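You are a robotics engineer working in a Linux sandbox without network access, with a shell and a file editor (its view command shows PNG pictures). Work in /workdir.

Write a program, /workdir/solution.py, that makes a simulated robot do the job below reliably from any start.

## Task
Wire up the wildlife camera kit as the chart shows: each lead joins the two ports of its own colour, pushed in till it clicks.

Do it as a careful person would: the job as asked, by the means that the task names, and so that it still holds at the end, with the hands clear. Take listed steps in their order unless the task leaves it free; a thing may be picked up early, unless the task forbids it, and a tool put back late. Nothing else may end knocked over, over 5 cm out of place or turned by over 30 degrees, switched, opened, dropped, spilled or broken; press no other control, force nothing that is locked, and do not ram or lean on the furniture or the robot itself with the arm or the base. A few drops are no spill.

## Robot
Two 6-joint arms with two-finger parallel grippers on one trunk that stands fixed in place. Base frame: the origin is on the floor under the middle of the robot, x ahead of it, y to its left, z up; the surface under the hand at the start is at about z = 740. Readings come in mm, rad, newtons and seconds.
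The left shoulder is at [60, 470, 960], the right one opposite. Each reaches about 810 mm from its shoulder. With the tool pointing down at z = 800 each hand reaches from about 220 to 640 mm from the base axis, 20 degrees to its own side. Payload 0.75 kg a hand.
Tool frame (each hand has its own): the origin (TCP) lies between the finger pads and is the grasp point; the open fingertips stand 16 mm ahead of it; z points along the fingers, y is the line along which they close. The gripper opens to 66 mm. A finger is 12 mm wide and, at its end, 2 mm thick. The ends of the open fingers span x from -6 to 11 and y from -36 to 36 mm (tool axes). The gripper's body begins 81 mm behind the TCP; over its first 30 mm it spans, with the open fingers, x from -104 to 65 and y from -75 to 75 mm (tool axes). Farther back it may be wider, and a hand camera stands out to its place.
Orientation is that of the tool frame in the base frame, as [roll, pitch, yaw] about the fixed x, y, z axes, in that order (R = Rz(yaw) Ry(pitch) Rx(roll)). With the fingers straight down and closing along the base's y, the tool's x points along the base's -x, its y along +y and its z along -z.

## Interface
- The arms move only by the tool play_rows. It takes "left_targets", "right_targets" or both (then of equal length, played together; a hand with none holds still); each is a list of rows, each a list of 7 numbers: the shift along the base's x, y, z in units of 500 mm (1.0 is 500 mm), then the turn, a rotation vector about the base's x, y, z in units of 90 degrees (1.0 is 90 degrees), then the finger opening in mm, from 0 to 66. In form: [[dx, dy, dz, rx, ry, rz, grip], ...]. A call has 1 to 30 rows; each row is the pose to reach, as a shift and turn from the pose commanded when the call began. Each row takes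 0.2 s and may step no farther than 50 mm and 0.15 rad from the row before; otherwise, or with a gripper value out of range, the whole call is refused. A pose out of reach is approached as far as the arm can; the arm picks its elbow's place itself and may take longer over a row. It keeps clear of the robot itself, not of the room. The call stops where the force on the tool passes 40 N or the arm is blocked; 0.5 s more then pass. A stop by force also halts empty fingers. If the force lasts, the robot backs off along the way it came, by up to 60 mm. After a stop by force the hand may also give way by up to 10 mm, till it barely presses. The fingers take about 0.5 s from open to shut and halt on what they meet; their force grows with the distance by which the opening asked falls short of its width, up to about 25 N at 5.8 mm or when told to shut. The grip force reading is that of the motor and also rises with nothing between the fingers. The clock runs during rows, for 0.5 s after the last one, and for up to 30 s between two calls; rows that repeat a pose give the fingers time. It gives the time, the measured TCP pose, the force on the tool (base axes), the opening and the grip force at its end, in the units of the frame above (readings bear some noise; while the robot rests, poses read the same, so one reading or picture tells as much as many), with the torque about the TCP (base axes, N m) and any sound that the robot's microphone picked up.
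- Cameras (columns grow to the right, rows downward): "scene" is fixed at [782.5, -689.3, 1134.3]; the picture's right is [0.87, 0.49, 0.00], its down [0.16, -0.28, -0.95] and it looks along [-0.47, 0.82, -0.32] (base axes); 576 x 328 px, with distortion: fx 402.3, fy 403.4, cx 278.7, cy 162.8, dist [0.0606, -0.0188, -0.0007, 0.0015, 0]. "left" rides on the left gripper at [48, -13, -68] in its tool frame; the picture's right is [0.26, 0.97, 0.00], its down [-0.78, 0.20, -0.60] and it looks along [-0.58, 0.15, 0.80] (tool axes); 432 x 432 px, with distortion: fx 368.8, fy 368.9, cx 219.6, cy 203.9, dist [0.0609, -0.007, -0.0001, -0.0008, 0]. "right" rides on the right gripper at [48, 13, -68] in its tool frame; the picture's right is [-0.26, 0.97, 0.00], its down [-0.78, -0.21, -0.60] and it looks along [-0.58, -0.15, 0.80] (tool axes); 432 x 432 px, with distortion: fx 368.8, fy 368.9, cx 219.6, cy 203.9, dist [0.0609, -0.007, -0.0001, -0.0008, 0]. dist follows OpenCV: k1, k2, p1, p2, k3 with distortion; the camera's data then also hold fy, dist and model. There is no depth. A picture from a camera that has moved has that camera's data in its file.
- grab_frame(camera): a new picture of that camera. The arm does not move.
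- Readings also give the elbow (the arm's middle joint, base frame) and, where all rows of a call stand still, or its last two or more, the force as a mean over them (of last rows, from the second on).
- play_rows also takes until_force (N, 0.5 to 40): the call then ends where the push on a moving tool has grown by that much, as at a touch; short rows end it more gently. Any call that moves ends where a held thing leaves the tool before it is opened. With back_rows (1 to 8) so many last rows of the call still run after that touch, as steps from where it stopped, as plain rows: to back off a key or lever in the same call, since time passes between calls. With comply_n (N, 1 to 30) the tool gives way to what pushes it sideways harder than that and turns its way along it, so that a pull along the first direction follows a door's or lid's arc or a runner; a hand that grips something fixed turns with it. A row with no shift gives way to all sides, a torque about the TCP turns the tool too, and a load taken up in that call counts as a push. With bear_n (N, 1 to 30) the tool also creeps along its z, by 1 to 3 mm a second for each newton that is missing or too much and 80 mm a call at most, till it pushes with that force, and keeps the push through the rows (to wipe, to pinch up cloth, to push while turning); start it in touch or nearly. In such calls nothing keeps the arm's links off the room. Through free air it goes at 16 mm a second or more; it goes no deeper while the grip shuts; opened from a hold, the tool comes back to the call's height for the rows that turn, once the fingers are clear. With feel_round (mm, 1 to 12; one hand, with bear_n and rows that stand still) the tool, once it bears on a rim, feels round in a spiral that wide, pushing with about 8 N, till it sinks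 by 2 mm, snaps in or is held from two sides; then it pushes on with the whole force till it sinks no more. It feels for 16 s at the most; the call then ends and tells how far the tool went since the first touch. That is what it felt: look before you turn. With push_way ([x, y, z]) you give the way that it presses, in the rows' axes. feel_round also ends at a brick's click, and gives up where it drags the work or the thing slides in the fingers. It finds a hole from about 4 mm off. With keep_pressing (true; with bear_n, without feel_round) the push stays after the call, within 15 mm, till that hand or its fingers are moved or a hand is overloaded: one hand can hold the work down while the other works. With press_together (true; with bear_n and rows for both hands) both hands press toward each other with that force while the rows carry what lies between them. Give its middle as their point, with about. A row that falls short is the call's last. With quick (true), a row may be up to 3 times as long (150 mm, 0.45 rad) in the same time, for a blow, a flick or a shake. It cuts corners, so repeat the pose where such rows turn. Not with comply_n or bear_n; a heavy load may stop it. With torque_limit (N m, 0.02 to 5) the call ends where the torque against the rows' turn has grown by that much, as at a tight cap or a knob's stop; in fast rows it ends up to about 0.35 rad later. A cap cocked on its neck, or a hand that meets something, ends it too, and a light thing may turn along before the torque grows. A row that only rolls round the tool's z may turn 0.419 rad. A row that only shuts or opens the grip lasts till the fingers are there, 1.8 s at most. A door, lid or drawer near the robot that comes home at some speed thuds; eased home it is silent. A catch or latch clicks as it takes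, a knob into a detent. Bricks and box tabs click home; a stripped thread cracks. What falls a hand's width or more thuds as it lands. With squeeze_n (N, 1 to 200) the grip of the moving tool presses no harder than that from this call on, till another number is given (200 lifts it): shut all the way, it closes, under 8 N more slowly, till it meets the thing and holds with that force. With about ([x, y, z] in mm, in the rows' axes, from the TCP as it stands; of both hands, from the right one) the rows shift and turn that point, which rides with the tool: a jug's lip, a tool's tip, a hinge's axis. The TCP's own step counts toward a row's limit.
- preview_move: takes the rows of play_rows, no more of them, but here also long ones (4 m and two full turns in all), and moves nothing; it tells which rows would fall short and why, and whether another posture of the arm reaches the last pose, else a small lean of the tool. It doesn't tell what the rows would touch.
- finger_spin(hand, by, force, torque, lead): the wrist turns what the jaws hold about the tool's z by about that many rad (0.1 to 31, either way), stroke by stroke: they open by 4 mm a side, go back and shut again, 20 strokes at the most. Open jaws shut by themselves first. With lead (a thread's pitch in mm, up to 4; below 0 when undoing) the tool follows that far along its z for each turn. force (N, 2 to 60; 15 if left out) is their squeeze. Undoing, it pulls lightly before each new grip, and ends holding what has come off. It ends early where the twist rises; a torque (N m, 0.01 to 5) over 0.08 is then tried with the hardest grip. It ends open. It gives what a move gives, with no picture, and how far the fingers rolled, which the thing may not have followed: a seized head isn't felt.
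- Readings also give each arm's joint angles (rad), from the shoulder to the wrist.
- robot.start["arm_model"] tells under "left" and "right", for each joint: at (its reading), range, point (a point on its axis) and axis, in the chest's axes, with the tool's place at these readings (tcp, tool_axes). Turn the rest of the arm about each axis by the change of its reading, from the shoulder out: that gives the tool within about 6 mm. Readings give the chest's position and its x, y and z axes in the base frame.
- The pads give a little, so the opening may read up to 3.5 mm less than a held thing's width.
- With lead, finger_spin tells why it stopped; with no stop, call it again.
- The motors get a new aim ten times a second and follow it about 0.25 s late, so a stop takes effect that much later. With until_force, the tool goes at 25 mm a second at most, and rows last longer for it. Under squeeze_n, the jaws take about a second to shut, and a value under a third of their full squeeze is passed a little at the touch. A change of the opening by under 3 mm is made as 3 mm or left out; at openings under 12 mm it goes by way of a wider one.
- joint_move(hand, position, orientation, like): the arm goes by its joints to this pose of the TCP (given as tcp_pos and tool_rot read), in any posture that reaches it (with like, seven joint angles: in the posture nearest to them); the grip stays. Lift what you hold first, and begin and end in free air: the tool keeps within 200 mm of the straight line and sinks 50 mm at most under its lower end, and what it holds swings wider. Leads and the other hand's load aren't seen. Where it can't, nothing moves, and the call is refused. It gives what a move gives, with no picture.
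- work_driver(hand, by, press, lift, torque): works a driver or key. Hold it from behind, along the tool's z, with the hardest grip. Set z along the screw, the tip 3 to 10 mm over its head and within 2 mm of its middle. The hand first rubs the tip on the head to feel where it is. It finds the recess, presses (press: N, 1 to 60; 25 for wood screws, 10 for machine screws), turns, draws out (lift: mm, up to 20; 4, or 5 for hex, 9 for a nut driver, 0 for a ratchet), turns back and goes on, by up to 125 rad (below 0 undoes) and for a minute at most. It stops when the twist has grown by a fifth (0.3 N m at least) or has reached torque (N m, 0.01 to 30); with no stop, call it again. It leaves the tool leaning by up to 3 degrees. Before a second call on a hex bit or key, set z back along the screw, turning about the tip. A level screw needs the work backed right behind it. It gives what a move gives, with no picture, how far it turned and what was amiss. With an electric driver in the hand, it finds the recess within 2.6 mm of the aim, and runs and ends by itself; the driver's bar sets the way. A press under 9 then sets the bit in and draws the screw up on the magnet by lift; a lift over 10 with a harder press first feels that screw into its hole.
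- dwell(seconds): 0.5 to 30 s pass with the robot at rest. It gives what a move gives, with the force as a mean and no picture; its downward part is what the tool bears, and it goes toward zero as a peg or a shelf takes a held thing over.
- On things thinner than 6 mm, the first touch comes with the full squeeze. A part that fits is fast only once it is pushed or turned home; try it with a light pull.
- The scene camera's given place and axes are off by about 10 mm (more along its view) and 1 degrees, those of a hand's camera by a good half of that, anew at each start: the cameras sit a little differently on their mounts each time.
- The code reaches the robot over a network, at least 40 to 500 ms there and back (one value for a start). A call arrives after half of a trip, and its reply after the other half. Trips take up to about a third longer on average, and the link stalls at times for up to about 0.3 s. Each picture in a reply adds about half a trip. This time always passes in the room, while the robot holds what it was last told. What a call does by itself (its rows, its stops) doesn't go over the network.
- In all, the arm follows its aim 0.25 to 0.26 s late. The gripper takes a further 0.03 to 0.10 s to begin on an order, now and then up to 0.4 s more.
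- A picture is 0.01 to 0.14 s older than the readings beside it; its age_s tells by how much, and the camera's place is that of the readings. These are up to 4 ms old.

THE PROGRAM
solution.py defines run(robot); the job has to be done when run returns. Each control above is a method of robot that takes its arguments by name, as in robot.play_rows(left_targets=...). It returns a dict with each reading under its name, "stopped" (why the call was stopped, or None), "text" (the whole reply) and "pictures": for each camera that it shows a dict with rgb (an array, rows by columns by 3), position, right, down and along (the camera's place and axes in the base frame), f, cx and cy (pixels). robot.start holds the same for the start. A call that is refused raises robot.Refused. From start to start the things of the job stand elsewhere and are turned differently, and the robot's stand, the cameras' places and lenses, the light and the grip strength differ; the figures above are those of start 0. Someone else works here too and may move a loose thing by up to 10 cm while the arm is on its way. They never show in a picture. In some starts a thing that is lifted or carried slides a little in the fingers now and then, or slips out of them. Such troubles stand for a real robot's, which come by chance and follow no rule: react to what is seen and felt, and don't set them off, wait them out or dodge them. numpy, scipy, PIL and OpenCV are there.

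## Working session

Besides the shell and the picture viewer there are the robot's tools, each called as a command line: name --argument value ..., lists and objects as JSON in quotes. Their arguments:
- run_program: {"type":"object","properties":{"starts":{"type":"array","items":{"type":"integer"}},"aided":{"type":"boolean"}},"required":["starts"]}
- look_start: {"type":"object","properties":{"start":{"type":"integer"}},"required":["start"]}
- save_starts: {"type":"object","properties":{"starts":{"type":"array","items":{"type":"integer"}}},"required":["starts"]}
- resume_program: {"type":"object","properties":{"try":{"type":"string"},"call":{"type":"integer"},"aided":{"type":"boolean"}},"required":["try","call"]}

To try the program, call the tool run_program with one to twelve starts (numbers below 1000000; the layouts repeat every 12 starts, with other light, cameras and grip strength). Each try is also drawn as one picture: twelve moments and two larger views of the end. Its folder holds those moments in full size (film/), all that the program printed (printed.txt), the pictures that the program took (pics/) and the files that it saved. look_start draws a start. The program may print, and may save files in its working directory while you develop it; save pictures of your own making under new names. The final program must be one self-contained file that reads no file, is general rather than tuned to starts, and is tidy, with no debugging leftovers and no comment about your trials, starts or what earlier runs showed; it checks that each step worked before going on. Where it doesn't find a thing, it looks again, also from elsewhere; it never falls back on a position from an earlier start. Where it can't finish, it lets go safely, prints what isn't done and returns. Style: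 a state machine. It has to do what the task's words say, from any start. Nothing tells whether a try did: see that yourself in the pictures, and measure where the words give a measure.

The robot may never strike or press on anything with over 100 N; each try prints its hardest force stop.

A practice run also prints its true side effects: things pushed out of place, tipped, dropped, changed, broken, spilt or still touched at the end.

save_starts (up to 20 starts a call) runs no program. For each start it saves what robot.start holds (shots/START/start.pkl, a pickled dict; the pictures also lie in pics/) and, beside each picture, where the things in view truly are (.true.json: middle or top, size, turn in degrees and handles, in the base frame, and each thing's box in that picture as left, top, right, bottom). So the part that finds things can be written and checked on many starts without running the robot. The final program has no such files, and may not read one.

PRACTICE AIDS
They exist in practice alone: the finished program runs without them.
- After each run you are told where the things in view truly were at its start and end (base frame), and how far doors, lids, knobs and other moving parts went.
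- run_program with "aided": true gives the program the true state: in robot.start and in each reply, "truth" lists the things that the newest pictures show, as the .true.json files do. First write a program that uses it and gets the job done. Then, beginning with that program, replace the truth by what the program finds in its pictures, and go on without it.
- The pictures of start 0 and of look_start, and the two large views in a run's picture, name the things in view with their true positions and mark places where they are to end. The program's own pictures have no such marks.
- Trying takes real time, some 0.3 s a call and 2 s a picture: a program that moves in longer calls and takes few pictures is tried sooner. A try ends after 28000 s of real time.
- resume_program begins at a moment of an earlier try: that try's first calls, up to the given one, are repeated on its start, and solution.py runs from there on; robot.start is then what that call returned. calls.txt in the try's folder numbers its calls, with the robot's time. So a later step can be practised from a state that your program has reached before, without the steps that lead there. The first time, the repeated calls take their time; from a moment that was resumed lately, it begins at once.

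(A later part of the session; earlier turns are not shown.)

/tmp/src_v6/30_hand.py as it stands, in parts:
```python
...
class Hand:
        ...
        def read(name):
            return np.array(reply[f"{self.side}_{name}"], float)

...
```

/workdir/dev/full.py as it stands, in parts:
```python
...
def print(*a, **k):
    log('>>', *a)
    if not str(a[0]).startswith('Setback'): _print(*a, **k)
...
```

View /workdir/runs/046_start48/film.png

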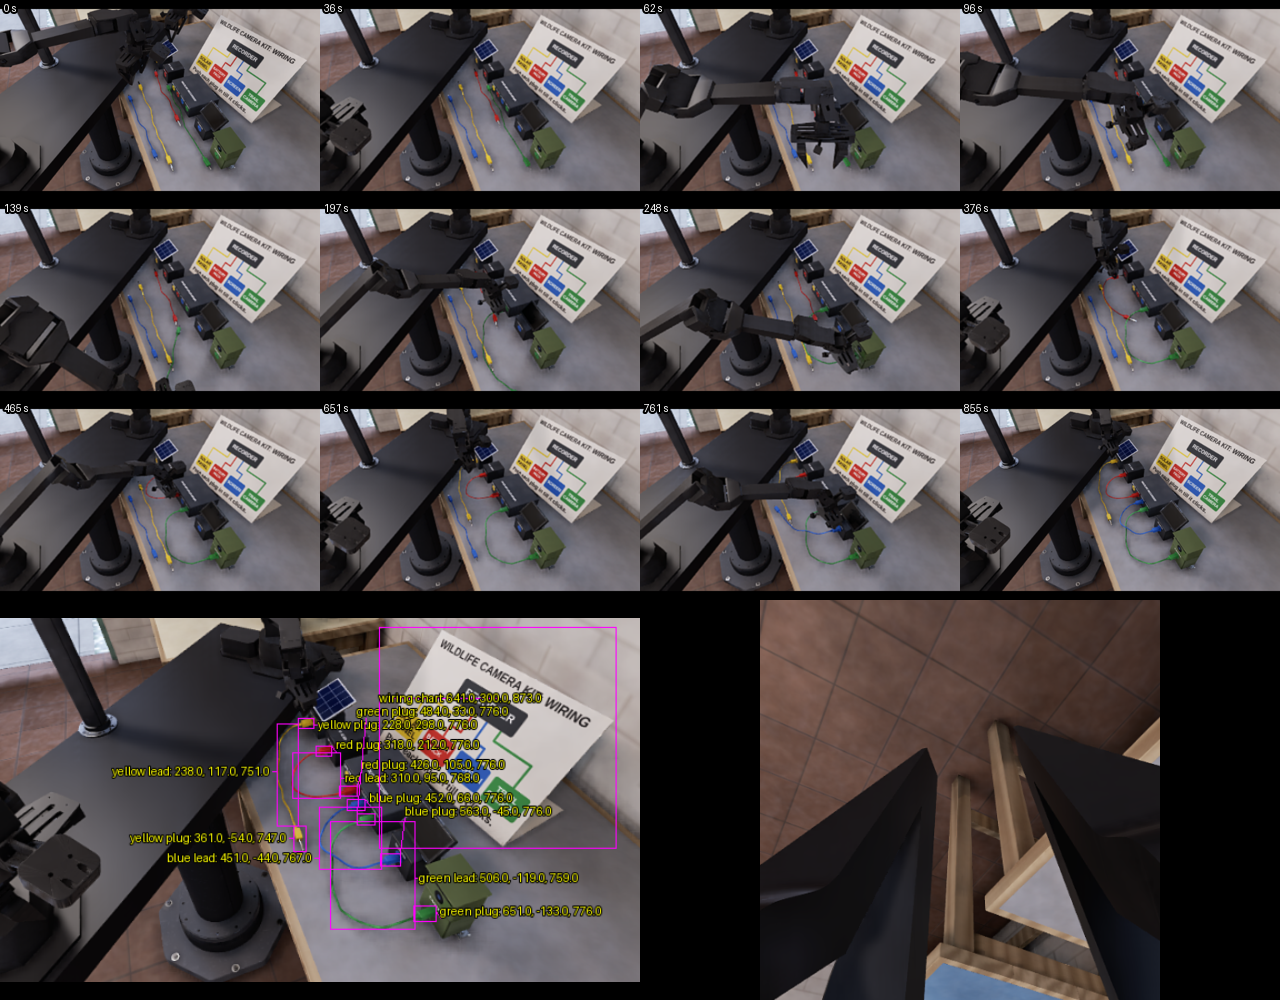

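```bash
cd /workdir && sed -n '1,8p;205,282p' runs/046_start48/log.txt | cut -c1-200; python3 - <<'E'
s=open('/workdir/src/30_hand.py').read()
print(s)
E
```

```text
[0 0s] find_row  
[10 12s] calibrate  
yaw 45.00 y[236.3 307.6 776. ]x1 r[324.6 219.1 776.1]x3 y[399.7 144.1 776.1]x4 r[432.7 111.5 775.9]x3 b[464.9  79.1 776. ]x3 g[497.7  46.4 775.8]x4 b[576.5 -32.3 775.9]x2 g[ 664.4 -120.8  776.2]x4
left off [ -3.3   4.1  -1.5 -14.7   3.7 -27.7] mnt [ 1.2 -0.9 -7.8] [ 1.5  5.1 -6.4] bloom 0.14 slack [0.9 1.2 0.9 1.3 0.8 1. ]
right off [  8.    3.    1.1   0.3 -32.2  44.7] mnt [ 5.6 -3.4 -1.2] [-0.9  4.1  3.5] bloom 0.18 slack [0.7 0.8 0.8 1.  1.3 1.4]
[34 58s] overview  right
   36 scan [ 587.5 -220.3  740. ] right {'y': 1, 'r': 0, 'b': 1, 'g': 1}
   38 scan [ 474.3 -107.2  740. ] right {'y': 1, 'r': 1, 'b': 1, 'g': 1}
   268 scan [ 513.6 -191.6  747.7] right {'y': 1, 'r': 0, 'b': 2, 'g': 0}
   272 scan [236.8 112.9 747.9] left {'y': 2, 'r': 0, 'b': 2, 'g': 0}
   plan take_up yellow left [238.3 112.1 747.8]h132 t0 r16 s-0 a-3 -> [236.3 307.6 776. ]  cost 6.8 | plugs ['[238.3 112.1 747.8]h132', '[ 513.2 -194.1  748.1]h-48']
[272 482s] take_up yellow left
     274 track [0.3 1.9 0.7]r[-0.3  0.1 -0.3] sh 1.00 n 40 rms 0.22
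     276 track [ 0.1  0.1 -0.2]r[-0.4  0.2 -0.2] sh 1.00 n 42 rms 0.22
     279 track [-0.   0.5 -0.6]r[-0.1  0.2  0. ] sh 0.95 n 41 rms 0.27
   280 grasped [-0.3  0.  14. ]r[  0.  179.9   0. ] w 15.8 wanted [ 0.  -1.1 12.8]r[  0.  178.2  25.1]
[281 509s] carry yellow left
     282 track [ 0.2 -0.2 -0.2]r[ 0.  -0.   0.2] sh 0.87 n 27 rms 0.29
   282 hold [-0.5 -0.2 14.2]r[  0.3 179.9  -0. ] w 13.9
     284 tip [-10.   -9.1  -0.8] F [-0.4  0.4  2.8] w 13.9 
     285 track [ 0.2  0.  -0.3]r[-0.1  0.1  0.4] sh 0.97 n 31 rms 0.30
   285 hold [-0.7 -0.1 14.5]r[  0.9 180.    0.2] w 13.9
   285 sight True [-2.   0.1  0.2] tip [-7.9 -8.8 -1.2]
   entry [15. 15.] 7.0
[285 519s] enter yellow left
     286 tip [-7.1 -2.4 -0.9] F [ 0.2 -6.2 -3.2] w 13.9 
     287 tip [-3.1 -0.6  0.6] F [-1.4 -2.3 -3.1] w 13.9 
     288 tip [-5.  -2.1 -0.1] F [1.2 4.9 0.8] w 13.9 
   289 sight True [-2.1  0.3  0. ] tip [-5.  -2.3  0.1]
     290 tip [-3.1 -2.6  0.1] F [ 0.4 -4.1 -4.6] w 13.9 
     291 tip [-1.9 -2.   0.5] F [-0.8 -5.2 -4.9] w 13.9 
     292 tip [1.6 0.8 0.7] F [-0.6 -5.2 -3.1] w 13.9 
     293 tip [3.6 1.  0.6] F [-0.7 -4.1 -6.5] w 13.9 
     294 tip [6.4 0.6 0.4] F [-1.8 -5.  -1.2] w 13.9 ff 1
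[294 529s] push yellow left
     295 tip [10.3 -0.4 -0.3] F [-2.5 -7.2 -5. ] w 13.9 ff 2
     296 tip [11.1 -0.4 -0.3] F [-4.2  1.8 -2.4] w 13.9 ff 2
     297 tip [14.4 -0.5 -0.3] F [-4.7 -1.5 -1.1] w 13.9 ff 4
     298 tip [16.7 -0.3 -0.1] F [-6.2 -4.5 -1.3] w 13.9 ff 4
     299 tip [17.4 -0.2 -0.1] F [-7.9 -2.1 -0.1] w 13.9 ff 4
     300 tip [18.2 -0.3 -0.1] F [-8.4  0.8 -3.7] w 13.9 ff 7
     301 tip [18.6 -0.2 -0.4] F [-11.1  -7.8  -7.1] w 13.9 ff 10
     302 tip [20.  -0.6  0.4] F [-11.7   5.3   1. ] w 13.9 ff 12
     303 tip [21.1 -0.4  0.2] F [-13.4  -7.4  -4.7] w 13.9 ff 12
     304 tip [22.2 -0.4  0.4] F [-13.4   4.1   0.1] w 13.9 ff 12
     305 tip [24.1 -0.3  0.2] F [-12.8  -4.6  -4.1] w 13.9 ff 12
     306 tip [25.4 -0.5  0.3] F [-10.5   6.4   4.6] w 13.9 ff 12
     307 tip [26.6 -0.5  0.2] F [-12.6  -4.5  -2.1] w 13.9 ff 12
[307 546s] release yellow left
     308 tip [26.4 -0.4  0.3] F [-1.1 -0.8 -3.9] w 13.9 ff 0
     309 tip [26.4 -0.4  0.4] F [-0.4 -1.1 -0.3] w 13.9 ff 0
   311 released [-18.6   0.    0. ]r[15.  0.  0.] False
[311 551s] choose yellow left
   plan regrip yellow left [223.1 294.4 776. ]h45 t10 r0 s-0 a-3 -> [236.3 307.6 776. ]  cost 5.7 | plugs []
[311 551s] regrip yellow left
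     313 track [-1.4 -0.   0.5]r[-8.  0.  0.] sh 1.00 n 29 rms 0.16
     317 track [ 0.   0.  -0.2]r[ 0.2 -0.   0.1] sh 0.97 n 29 rms 0.26
  !![318 play_rows] left hand out of reach, approached as far as the arm can: row 1 (row 1: the arm would meet the robot's body; short by 7.0 mm and 0.017 rad)
  !![319 play_rows] left hand out of reach, approached as far as the arm can: row 1 (row 1: the arm would meet the robot's body; short by 7.0 mm and 0.0 rad)
     320 track [-0.5  0.   0.9]r[1.6 0.  0. ] sh 1.00 n 30 rms 0.27
     323 track [ 0.6  0.1 -0.3]r[-1.6 -0.   0.1] sh 1.00 n 29 rms 0.33
  !![325 play_rows] left hand out of reach, approached as far as the arm can: row 1 (row 1: the arm would meet the robot's body; short by 5.0 mm and 0.0 rad)
     326 track [ 0.4  0.1 -0.4]r[-0.  -0.   0.1] sh 0.93 n 27 rms 0.18
>> Setback in regrip: the fingers did not get round the yellow plug
[326 565s] recover yellow left
[326 565s] free_hand yellow left
[329 569s] choose yellow left
[329 569s] inspect yellow left
   329 inspected yellow [-18.6   0.    0. ]r[15.  0.  0.] False
[329 569s] choose yellow left
   plan regrip yellow left [223.1 294.4 776. ]h45 t10 r0 s-0 a-3 -> [236.3 307.6 776. ]  cost 5.7 | plugs []
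[329 569s] regrip yellow left
     331 track [-1.1  0.2  0.5]r[-7.9  0.   0. ] sh 1.00 n 29 rms 0.22
     336 track [-0.9 -0.1  0.8]r[ 0.5  0.  -0. ] sh 1.00 n 30 rms 0.17
     339 track [ 0.6  0.2 -0.2]r[-0.1 -0.   0. ] sh 1.00 n 28 rms 0.21
     342 track [-0.1  0.3 -0.1]r[0.5 0.  0. ] sh 1.00 n 29 rms 0.23
     345 track [-0.5  0.1  0.8]r[0.7 0.  0. ] sh 1.00 n 30 rms 0.33
>> Setback in regrip: the fingers did not get round the yellow plug
[345 586s] recover yellow left
[345 586s] free_hand yellow left
[348 590s] choose yellow left
[348 590s] inspect yellow left
   348 inspected yellow [-18.6   0.    0. ]r[15.  0.  0.] False
[348 590s] choose yellow left
   plan regrip yellow left [223.1 294.4 776. ]h45 t10 r0 s-0 a-3 -> [236.3 307.6 776. ]  cost 5.7 | plugs []
[348 590s] regrip yellow left
# -------------------------------------------------------------------------------------- arms

JOINTS = [0, 1, 3, 4, 5, 6]  # the readings hold a seventh, fixed joint
JOINT_STIFFNESS = np.array([72.0, 240.0, 227.0, 78.0, 100.0, 20.0])  # N m per rad
MOST_LAG = 0.125  # of the first joint behind its command; with more the arm counts as blocked
SIDE_PUSH = 0.35  # the share of a push that may go sideways to relieve that joint
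HAND_LENGTH = 200.0  # from the wrist to the TCP


class Setback(Exception):
    """A step did not work out."""


class NoWay(Setback):
    """A hand cannot get to a pose; it has not moved."""


class Chain:
    """The kinematics of one arm."""

    def __init__(self, start, side):
        model, chest = start["arm_model"][side], np.round(start["chest position"])
        self.rest = np.array(model["at"])[JOINTS]
        self.points = np.array(model["point"])[JOINTS] + chest
        self.axes = unit(np.array(model["axis"])[JOINTS])
        self.tool = Pose(model["tcp"] + chest, squared_up(np.transpose(model["tool_axes"])))
        self.shoulder = self.points[1]
        self.mirror = -np.sign(self.axes[0, 2])  # the arms' joints turn opposite ways
        self.ranges = np.array(model["range"])[JOINTS]
        self.low, self.high = self.limits(np.zeros(6))
        stretched = self.pose(np.where(np.arange(6) == 2, self.low, self.rest))
        self.reach = distance(stretched([0, 0, -HAND_LENGTH]), self.shoulder)

    def limits(self, offsets):
        """The least and the most angles, given by how much the true ones exceed the readings."""
        low = self.ranges[:, 0] + np.maximum(offsets, 0) + 0.03
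        low[[2, 4]] = 0.42, 0.26  # short of the straight elbow and the straight wrist
        return low, self.ranges[:, 1] + np.minimum(offsets, 0) - 0.03

    def forward(self, q):
        """The tool's pose, and a point and the direction of each joint's axis."""
        p, R, points, axes = np.zeros(3), np.eye(3), [], []
        for point, axis, angle in zip(self.points, self.axes, q - self.rest):
            points.append(p + R @ point)
            axes.append(R @ axis)
            R = R @ turn(axis * angle)
            p = points[-1] - R @ point
        return Pose(p, R) @ self.tool, np.array(points), np.array(axes)

    def pose(self, q):
        return self.forward(q)[0]

    def jacobian(self, q, point):
        _, points, axes = self.forward(q)
        return np.vstack([np.cross(axes, point - points).T, axes.T])

    def solve(self, pose, q):
        """The joint angles near q that come closest to a pose, and by how much they miss it."""
        weights = np.repeat([1.0, HAND_LENGTH], 3)
        for _ in range(20):
            now = self.pose(q)
            error = now.way_to(pose) * weights
            if np.linalg.norm(error) < 0.02:
                break
            slope = self.jacobian(q, now.p) * weights[:, None]
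            step = np.linalg.solve(slope.T @ slope + 4 * np.eye(6), slope.T @ error)
            q = q + step * min(1.0, 0.5 / np.abs(step).max())
        return q, np.linalg.norm(error)

    def inverse(self, pose, q=None):
        """The joint angles for a pose, near q or in the usual posture; None if there are none."""
        wrist = pose([0, 0, -HAND_LENGTH]) - self.shoulder
        if np.linalg.norm(wrist) > self.reach + 3:
            return None
        if q is None:
            bearing = math.atan2(wrist[1], wrist[0])
            first, last = self.mirror * np.array([-bearing, wrap(pose.heading - bearing)])
            q, miss = self.solve(pose, np.array([first, 0.5, 1.3, 0.0, 1.2, last]))
            q = wrap(q)
        else:
            q, miss = self.solve(pose, q)
        return q if miss < 0.1 and (q > self.low).all() and (q < self.high).all() else None

    def heading(self, q):
        """The tool's heading, unwound: the last joint does not turn all the way round."""
        rough = self.mirror * (q[5] - q[0] + q[3])
        return rough + wrap(self.pose(q).heading - rough)

    def leeway(self, q):
        """Roughly how far a pose with these joint angles may be off and still be reached."""
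        if q is None:
            return -math.inf
        slack = np.r_[np.delete(q - self.low, 2), self.high - q].min()
        return min(self.reach - distance(self.pose(q)([0, 0, -HAND_LENGTH]), self.shoulder), 200 * slack) - 2

    def within_reach(self, pose):
        """The pose, drawn in toward the shoulder as far as it takes to reach it."""
        inward = unit((self.shoulder - pose.p) * [1, 1, 0])
        drawn = (pose.moved(length * inward) for length in range(0, 160, 10))
        return next((near for near in drawn if self.leeway(self.inverse(near)) > 0), pose)

    def route(self, q, goal, stride=25.0):
        """Joint angles from q to a pose, on the straight way if the arm can follow it."""
        origin, end = self.pose(q), self.inverse(goal)
        if end is None:
            return None
        swing = self.heading(end) - self.heading(q)
        lean = turn_of(level(-swing) @ goal.R @ origin.R.T)
        length = max(distance(goal.p, origin.p), 280 * math.hypot(swing, np.linalg.norm(lean)),
                     180 * np.abs(end - q).max(), 1)
        shares = np.linspace(0, 1, math.ceil(length / stride) + 1)[1:]
        route = [q]
        for t in shares:
            between = Pose(origin.p + t * (goal.p - origin.p), level(t * swing) @ turn(t * lean) @ origin.R)
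            route.append(self.inverse(between, route[-1]))
            if route[-1] is None or np.abs(route[-1] - route[-2]).max() > 0.3:
                return [q + share * (end - q) for share in shares]
        return route[1:]

    def lead(self, q, sense):
        """By how much a command must lead each joint against weight and friction."""
        tool, points, axes = self.forward(q)
        masses = ((0.91, points[2]), (0.45, points[4]), (0.85, tool([-8, 0, -95])))
        load = sum(np.cross(at - points[1], -9.81e-3 * mass * UP) @ axes[1] for mass, at in masses)
        sag = np.array([0, -5 - 1.7 * load, -8.5, 0, 0, 0])
        friction = np.array([2.5, 3.5 + 1.4 * abs(load), 7, 2, 2.5, 2.5])
        return (sag + friction * sense) / 1000

    def strain(self, q, point, force):
        """By how much a command must lead each of the soft joints to push at a point."""
        return self.jacobian(q, point)[:3].T @ force / (1000 * JOINT_STIFFNESS)

    def most_push(self, point, way):
        """The hardest level push that the first joint allows at a point."""
        arm = (point - self.points[0]) * [1, 1, 0]
        lever = abs(np.cross(arm, way)[2]) - SIDE_PUSH * abs(arm @ way)
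        return 1000 * JOINT_STIFFNESS[0] * MOST_LAG / max(lever, 1)


class Hand:
    """One arm with its gripper and camera. Its poses are calibrated ones, not the readings."""

    def __init__(self, robot, side):
        self.robot, self.side = robot, side
        self.chain = Chain(robot.start, side)
        self.opening = 66.0
        self.offsets = np.zeros(6)  # true minus read joint angles
        self.mount_error = np.zeros(6)
        self.bloom = 0.25
        self.clicked = False
        self.take(robot.start)
        self.aim = self.read_pose  # the pose last commanded
        self.read_mount = self.read_pose.inverse() @ View(robot.start["pictures"][side]).pose
        self.sense = np.zeros(6)  # the way in which each joint moved last
        self.trim = np.zeros(6)  # the lead that the joints need beyond the model's
        self.in_step = False  # whether the commanded pose is known exactly

    def listen(self, reply):
        self.clicked |= any(sound in str(reply.get("heard")) for sound in ("snap", "click"))

    def take(self, reply):
        def read(name):
            return np.array(reply[f"{self.side}_{name}"], float)

        self.read_pose = Pose(read("tcp_pos"), Rotation.from_euler("xyz", read("tool_rot")).as_matrix())
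        self.read_q = self.chain.solve(self.read_pose, read("joint angles")[JOINTS])[0]
        self.force, self.width = read("contact_force"), float(read("width"))
        self.listen(reply)

    @property
    def q(self):
        return self.read_q + self.offsets

    @property
    def pose(self):
        return self.chain.pose(self.q)

    @property
    def mount(self):
        return self.read_mount.moved(self.mount_error[:3], self.mount_error[3:])

    def correct(self, step):
        """Adds to the errors of the joints, of the camera's mount and of its colour edges."""
        self.offsets, self.mount_error = self.offsets + step[:6], self.mount_error + step[6:12]
        self.bloom += step[12]
        self.chain.low, self.chain.high = self.chain.limits(self.offsets)

    def place(self, view):
        """Gives a view of this hand's camera its calibrated pose."""
        view.tool = self.chain.pose(view.read_q + self.offsets)
        view.pose, view.bloom = view.tool @ self.mount, self.bloom

    def look(self):
        reply = self.robot.grab_frame(camera=self.side)
        self.listen(reply)
        view = View(reply["pictures"][self.side])
        view.hand, view.read_q = self, self.read_q
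        self.place(view)
        return view

    def send(self, commands):
        """Commands joint angles, as rows of tool poses; tells why the arm stopped, if it did."""
        aims = [self.aim]
        for command in commands:
            way = aims[-1].way_to(self.chain.pose(command - self.offsets))
            count = math.ceil(max(1, np.linalg.norm(way[:3]) / 48, np.linalg.norm(way[3:]) / 0.14))
            aims += [aims[-1].moved(t * way[:3], t * way[3:]) for t in np.arange(1, count + 1) / count]
        aims = aims[1:] + aims[-1:]
        return next(filter(None, (self.play(aims[k:k + 30]) for k in range(0, len(aims), 30))), None)

    def play(self, aims):
        rows = [[*(self.aim.way_to(aim) / np.repeat([500, math.pi / 2], 3)).tolist(), float(self.opening)]
                for aim in aims]
        return self.note_move(self.robot.play_rows(**{f"{self.side}_targets": rows}), aims[-1])

    def note_move(self, reply, aim):
        self.take(reply)
        self.aim = aim
        if reply["stopped"]:
            # The robot then holds the pose that it has got to, against the weight of the arm.
            self.aim = self.chain.pose(self.read_q + 0.8 * self.chain.lead(self.q, 0))
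            self.in_step = False
        return reply["stopped"]

    def follow(self, route, free=True):
        """Moves along joint angles; in free air it learns by how much each joint trails."""
        last, commands = self.q, []
        self.trim *= math.exp(-np.abs(route[-1] - last).max() / 0.3)
        for q in route:
            self.sense = np.where(np.abs(q - last) > 0.0012, np.sign(q - last), self.sense)
            commands.append(q + self.chain.lead(q, self.sense) + self.trim)
            last = q
        stopped = self.send(commands)
        if stopped:
            raise Setback(f"the {self.side} hand was stopped: {stopped}")
        if free:
            self.trim = np.clip(self.trim + 0.55 * np.clip(last - self.q, -0.015, 0.015), -0.03, 0.03)

    def go(self, goal, free=True):
        route = self.chain.route(self.q, goal)
        if route is None:
            raise NoWay(f"the {self.side} hand cannot reach its goal")
        self.follow(route, free)

    def settle(self, goal, tolerance):
        """Goes to a pose in free air, and again while it comes to rest off it."""
        for _ in range(4):
            self.go(goal)
            if distance(self.pose.p, goal.p) < tolerance:
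                break

    def press(self, goal, point, force):
        """Leans toward a pose close by while pushing at a point; tells why it stopped, if it did."""
        now, q = self.q, self.chain.solve(goal, self.q)[0]
        self.sense = np.clip((q - now) / 0.002, -1, 1)
        ahead, aside = (self.chain.strain(q, point, push) for push in (force, np.cross(UP, force)))
        lag = q - now + self.chain.lead(q, self.sense) + self.trim + ahead
        if abs(lag[0]) > MOST_LAG:
            # Pushing sideways adds friction, which pays only as far as it relieves the first joint.
            share = SIDE_PUSH * min(1.0, abs(aside[0] / ahead[0]))
            lag -= aside * np.clip((lag[0] - math.copysign(MOST_LAG, lag[0])) / aside[0], -share, share)
            lag[0] = np.clip(lag[0], -MOST_LAG, MOST_LAG)
        return self.send([now + lag])

    def relax(self):
        self.press(self.pose, self.pose.p, np.zeros(3))

    def grip(self, opening):
        self.opening = opening
        self.play([self.aim] * 3)

    def swing_to(self, goal):
        """Goes to a pose in free air by its joints, which also makes the commanded pose known."""
        q = self.chain.inverse(goal) - self.offsets
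        aim = self.chain.pose(q)
        reply = self.robot.joint_move(hand=self.side, position=aim.p.tolist(),
                                      orientation=Rotation.from_matrix(aim.R).as_euler("xyz").tolist(),
                                      like=np.insert(q, 2, 0.0).tolist())
        self.in_step = True
        self.trim = np.zeros(6)
        self.note_move(reply, aim)
```

```bash
cd /workdir && cat dev/rr.py; python3 dev/rr.py 046_start48 311 348 | cut -c1-220; grep -n "!!" runs/046_start48/log.txt | cut -c1-200 | head -40
```

```text
import sys,glob,pickle,numpy as np
np.set_printoptions(suppress=True,precision=1,linewidth=200)
# rr.py RUN FROM TO [off]: readings of the moving hand
d=glob.glob('/workdir/runs/'+sys.argv[1]+'*')[0]; rec=pickle.load(open(d+'/rec.pkl','rb')); off=int(sys.argv[4]) if len(sys.argv)>4 else 0
for i in range(int(sys.argv[2]),int(sys.argv[3])+1):
    n,kw,r=rec[i-off]
    if n=='grab_frame': print(i,'pic',kw['camera']); continue
    s=kw.get('hand') or ('left' if 'left_targets' in kw else 'right')
    rows=kw.get(s+'_targets',[])
    print(i,s[0],len(rows),np.array(r[s+'_tcp_pos']),'F',np.array(r[s+'_contact_force']),'w',r[s+'_width'],r.get('heard') or '',(r['stopped'] or '')[:60])
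311 l 3 [226.  283.9 819.9] F [-0.4  1.7 -4.8] w 24.8  
312 l 5 [223.2 275.2 826.4] F [-2.4  5.1  1. ] w 29.8  
313 pic left
314 l 3 [218.8 283.6 803.7] F [ 2.9 -4.  -2.4] w 24.8  
315 l 2 [220.3 284.1 803.3] F [ 2.  -3.6 -1.4] w 24.8  
316 l 2 [219.4 286.4 802. ] F [ 1.4 -5.3 -2.4] w 24.8  
317 pic left
318 l 2 [219.1 287.1 797.5] F [ 0.8 -2.1  3.6] w 24.8  
319 l 2 [219.2 287.2 797. ] F [ 0.7 -0.9  2.5] w 24.8  
320 pic left
321 l 2 [220.4 283.8 803.3] F [-2.2  3.8 -0.3] w 24.8  
322 l 2 [219.5 287.5 795.9] F [ 0.4 -1.3  2. ] w 24.8  
323 pic left
324 l 2 [217.4 289.7 797.2] F [ 2.1 -4.2 -3.1] w 24.8  
325 l 2 [218.1 289.  796.6] F [ 1.7 -2.7  1.1] w 24.8  
326 pic left
327 l 2 [216.4 289.6 806.9] F [ 0.  -0.4 -5.2] w 24.8  
328 l 3 [216.6 289.2 807.5] F [-0.1  0.1 -3.9] w 24.8  
329 l 3 [216.3 280.5 851. ] F [ 0.   0.8 -4.6] w 24.8  
330 l 5 [221.7 273.8 837.9] F [-3.2  3.8 -0.2] w 29.8  
331 pic left
332 l 4 [218.9 285.5 815.9] F [ 2.2 -3.9  0. ] w 24.8  
333 l 2 [219.  286.9 814.7] F [ 1.1 -2.   1.7] w 24.8  
334 l 2 [219.3 286.5 814.4] F [ 1.2 -1.5  3.2] w 24.8  
335 l 2 [219.1 286.3 813.2] F [ 0.5 -1.2  3.4] w 24.8  
336 pic left
337 l 2 [217.7 287.6 803.2] F [0.2 0.  2.6] w 24.8  
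338 l 2 [218.4 287.3 797.7] F [ 0.5 -0.8  3.4] w 24.8  
339 pic left
340 l 2 [217.1 289.5 798.1] F [ 0.2 -0.7 -2.9] w 24.8  
341 l 2 [219.3 288.3 796.1] F [0.2 0.1 3.1] w 24.8  
342 pic left
343 l 2 [219.8 286.8 799.1] F [-0.5  1.1 -5.3] w 24.8  
344 l 2 [219.4 288.6 797.5] F [-0.3  0.7  2.6] w 24.8  
345 pic left
346 l 2 [219.1 289.1 806.3] F [-0.7  1.9 -5.4] w 24.8  
347 l 3 [219.4 288.7 806.5] F [-0.1  0.4 -4. ] w 24.8  
348 l 3 [218.6 276.3 848.5] F [ 0.8  1.3 -4.3] w 24.8  
56:  !![109 play_rows] heard: snap
95:  !![143 play_rows] heard: snap
154:  !![221 play_rows] heard: snap
197:  !![262 play_rows] heard: snap
254:  !![318 play_rows] left hand out of reach, approached as far as the arm can: row 1 (row 1: the arm would meet the robot's body; short by 7.0 mm and 0.017 rad)
255:  !![319 play_rows] left hand out of reach, approached as far as the arm can: row 1 (row 1: the arm would meet the robot's body; short by 7.0 mm and 0.0 rad)
258:  !![325 play_rows] left hand out of reach, approached as far as the arm can: row 1 (row 1: the arm would meet the robot's body; short by 5.0 mm and 0.0 rad)
285:  !![357 play_rows] left hand out of reach, approached as far as the arm can: row 1 (row 1: the arm would meet the robot's body; short by 3.0 mm and 0.0 rad)
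390:  !![476 play_rows] heard: snap
429:  !![510 play_rows] heard: snap
440:  !![523 play_rows] left hand out of reach, approached as far as the arm can: row 1 (row 1: the arm would meet the robot's body; short by 9.0 mm and 0.017 rad)
455:  !![540 play_rows] left hand out of reach, approached as far as the arm can: row 1 (row 1: the arm would meet the robot's body; short by 5.0 mm and 0.0 rad)
```

```bash
cd /workdir && grep -n "plan \|>>\|dressed\|released\|!!" runs/046_start51/log.txt | cut -c1-230
```

```text
17:   plan shift yellow left [593.4 177.7 748.6]h53 t0 r-10 s-0 a-2 -> [623.  327.8 747.5] h60 cost 2.8 | plugs ['[ 349.4 -152.1  748.7]h-128', '[593.4 177.7 748.6]h53']
32:   plan take_up yellow left [455.3 -35.7 749.1]h-114 t20 r16 s-0 a-8 -> [499.4 -40.9 776. ]  cost 6.8 | plugs ['[455.3 -35.7 749.1]h-114', '[630.8 333.  748.5]h65']
69:  !![123 play_rows] heard: snap
74:   127 released [-15.   0.   0.]r[0. 0. 0.] True
78:   plan take_up yellow left [605.9 310.7 748.3]h42 t30 r0 s-0 a-8 -> [661.7 124.4 776. ]  cost 0.0 | plugs ['[605.9 310.7 748.3]h42']
115:  !![163 play_rows] heard: snap
120:   167 released [-15.   0.   0.]r[0. 0. 0.] True
125:   plan take_up green right [ 238.6 -225.8  748.1]h-135 t20 r8 s-0 a-8 -> [ 237.3 -308.8  776. ]  cost 14.1 | plugs ['[ 238.6 -225.8  748.1]h-135', '[534.6  58.2 748.3]h44']
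155:  !![204 play_rows] stopped in row 3 (right hand): the force on the tool passed its limit at 45 N (the readings are from after the stop); the commanded pose is now the measured one
156:>> Setback in enter: the right hand was stopped: stopped in row 3 (right hand): the force on the tool passed its limit at 45 N (the readings are from after the stop); the commanded pose is now the measured one
159:  !![206 play_rows] stopped in row 5 (right hand): the held thing left the tool; the commanded pose is now the measured one
160:>> Setback in recover: the right hand was stopped: stopped in row 5 (right hand): the held thing left the tool; the commanded pose is now the measured one
171:   plan tow green right [ 381.9 -146.   742.5]h38 t42 r0 s-60 a-2 -> [337.8 -78.8 742.5] h24 cost 4.8 | plugs ['[ 429.9 -100.8  748.7]h42']
175:>> Setback in tow: the green cable is not where it was seen
188:   plan tow green right [ 381.7 -146.   742.5]h34 t42 r0 s-60 a-2 -> [337.8 -78.8 742.5] h25 cost 5.6 | plugs ['[ 429.5 -101.3  748.3]h42']
204:   plan take_up green right [418.1 -72.5 748.5]h28 t20 r-16 s-0 a-3 -> [ 237.3 -308.8  776. ]  cost 2.0 | plugs ['[418.1 -72.5 748.5]h28']
224:  !![326 play_rows] stopped in row 2 (right hand): the force on the tool passed its limit at 40 N (the readings are from after the stop); the commanded pose is now the measured one
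225:>> Setback in enter: the right hand was stopped: stopped in row 2 (right hand): the force on the tool passed its limit at 40 N (the readings are from after the stop); the commanded pose is now the measured one
238:   plan take_up green right [ 279.6 -149.6  748.7]h-15 t20 r0 s-0 a-3 -> [ 237.3 -308.8  776. ]  cost 0.1 | plugs ['[ 279.6 -149.6  748.7]h-15']
264:>> Setback in carry: the green port is not in sight
277:   plan shift green right [ 284.1 -177.2  749.4]h-23 t15 r0 s-0 a-2 -> [ 308.  -147.7  747.5] h-18 cost 0.4 | plugs ['[ 284.1 -177.2  749.4]h-23']
294:   plan take_up green right [ 308.  -151.2  748.6]h-22 t20 r0 s-0 a-3 -> [ 237.3 -308.8  776. ]  cost 0.0 | plugs ['[ 308.  -151.2  748.6]h-22']
306:  !![450 play_rows] stopped in row 2 (right hand): the force on the tool passed its limit at 48 N (the readings are from after the stop); the commanded pose is now the measured one
307:>> Setback in carry: the right hand was stopped: stopped in row 2 (right hand): the force on the tool passed its limit at 48 N (the readings are from after the stop); the commanded pose is now the measured one
313:   plan shift green left [ 265.3 -155.8  748.5]h-35 t15 r-20 s-0 a-2 -> [500.5 202.9 747.5] h63 cost 6.1 | plugs ['[ 265.3 -155.8  748.5]h-35', '[ 231.3 -323.9  747.7]h-31']
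319:  !![474 play_rows] stopped in row 22 (left hand): the arm was blocked; the commanded pose is now the measured one
320:>> Setback in shift: the left hand was stopped: stopped in row 22 (left hand): the arm was blocked; the commanded pose is now the measured one
327:   plan tow red left [403.4  12.8 742.5]h38 t0 r0 s-0 a1 -> [441.   65.1 742.5] h44 cost 1.5 | plugs ['[453.5  58.  748.7]h43', '[ 221.7 -148.2  748.3]h-136']
332:>> Setback in tow: the fingers did not get the red cable alone
338:   plan shift red left [454.   59.2 747.7]h40 t-15 r0 s-0 a4 -> [490.  115.1 747.5] h44 cost 1.2 | plugs ['[454.   59.2 747.7]h40', '[ 223.8 -146.2  747.6]h-136']
355:   plan take_up red left [494.8 122.6 748. ]h46 t20 r0 s-0 a-8 -> [573.7  34.8 776.1]  cost 0.0 | plugs ['[494.8 122.6 748. ]h46']
394:  !![582 play_rows] heard: snap
399:   586 released [-15.   0.   0.]r[0. 0. 0.] True
415:   plan tow red left [366.3  -7.9 742.5]h-142 t0 r0 s-0 a1 -> [367.5  -9.9 742.5] h-94 cost 2.1 | plugs ['[315.8 -61.2 747. ]h-133']
424:   plan take_up red left [359.8 -77.9 747.5]h-98 t20 r0 s-0 a-8 -> [467.1 -73.8 776. ]  cost 0.0 | plugs ['[359.8 -77.9 747.5]h-98']
459:  !![680 play_rows] heard: snap
464:   684 released [-15.   0.   0.]r[0. 0. 0.] True
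469:   plan shift blue left [426.9 143.3 748.4]h44 t0 r0 s-0 a-2 -> [544.3 208.9 747.5] h39 cost 1.7 | plugs ['[426.9 143.3 748.4]h44', '[201.4 -69.7 747.9]h-137']
481:   plan take_up blue left [545.5 209.9 748.9]h38 t30 r0 s-0 a-8 -> [ 435.2 -106.5  776. ]  cost 2.4 | plugs ['[303.   16.8 747.9]h-142', '[545.5 209.9 748.9]h38']
512:  !![739 play_rows] heard: snap
517:   743 released [-15.   0.   0.]r[0. 0. 0.] True
533:   plan tow blue right [219.4 -50.  742.5]h-176 t15 r0 s-0 a-1 -> [392.   15.1 742.5] h81 cost 4.6 | plugs []
542:   plan take_up blue right [397.   99.  747.4]h50 t30 r0 s-0 a-8 -> [ 325.  -218.5  776.1]  cost 0.5 | plugs ['[397.   99.  747.4]h50']
581:  !![841 play_rows] heard: snap
586:   845 released [-15.   0.   0.]r[0. 0. 0.] True
591:   plan shift green left [389.9  36.5 748.2]h33 t0 r0 s-0 a-2 -> [427.  127.9 747.5] h65 cost 4.3 | plugs ['[ 225.2 -297.6  747.9]h-48', '[389.9  36.5 748.2]h33']
608:   plan tow green left [331.4  12.9 742.5]h38 t0 r0 s-0 a1 -> [563.5 190.  742.5] h56 cost 8.6 | plugs ['[ 219.6 -318.4  748.3]h140', '[365.4  39.4 747.6]h34']
613:  !![903 play_rows] stopped in row 11 (left hand): the arm was blocked; the commanded pose is now the measured one
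614:>> Setback in tow: the left hand was stopped: stopped in row 11 (left hand): the arm was blocked; the commanded pose is now the measured one
627:   plan take_up green left [389.3  48.4 747.4]h45 t30 r0 s-0 a-8 -> [ 403.1 -139.5  775.9]  cost 0.0 | plugs ['[389.3  48.4 747.4]h45']
660:  !![967 play_rows] heard: snap
665:   971 released [-15.   0.   0.]r[0. 0. 0.] True
675:   plan tow green right [319.4 -95.5 742.5]h166 t0 r0 s-0 a1 -> [337.8 -78.8 742.5] h110 cost 3.8 | plugs []
678:>> Setback in tow: the green cable is not where it was seen
682:>> watchdog
683:>> calls 998 sim 1706 real 2646 s cpu 230
```

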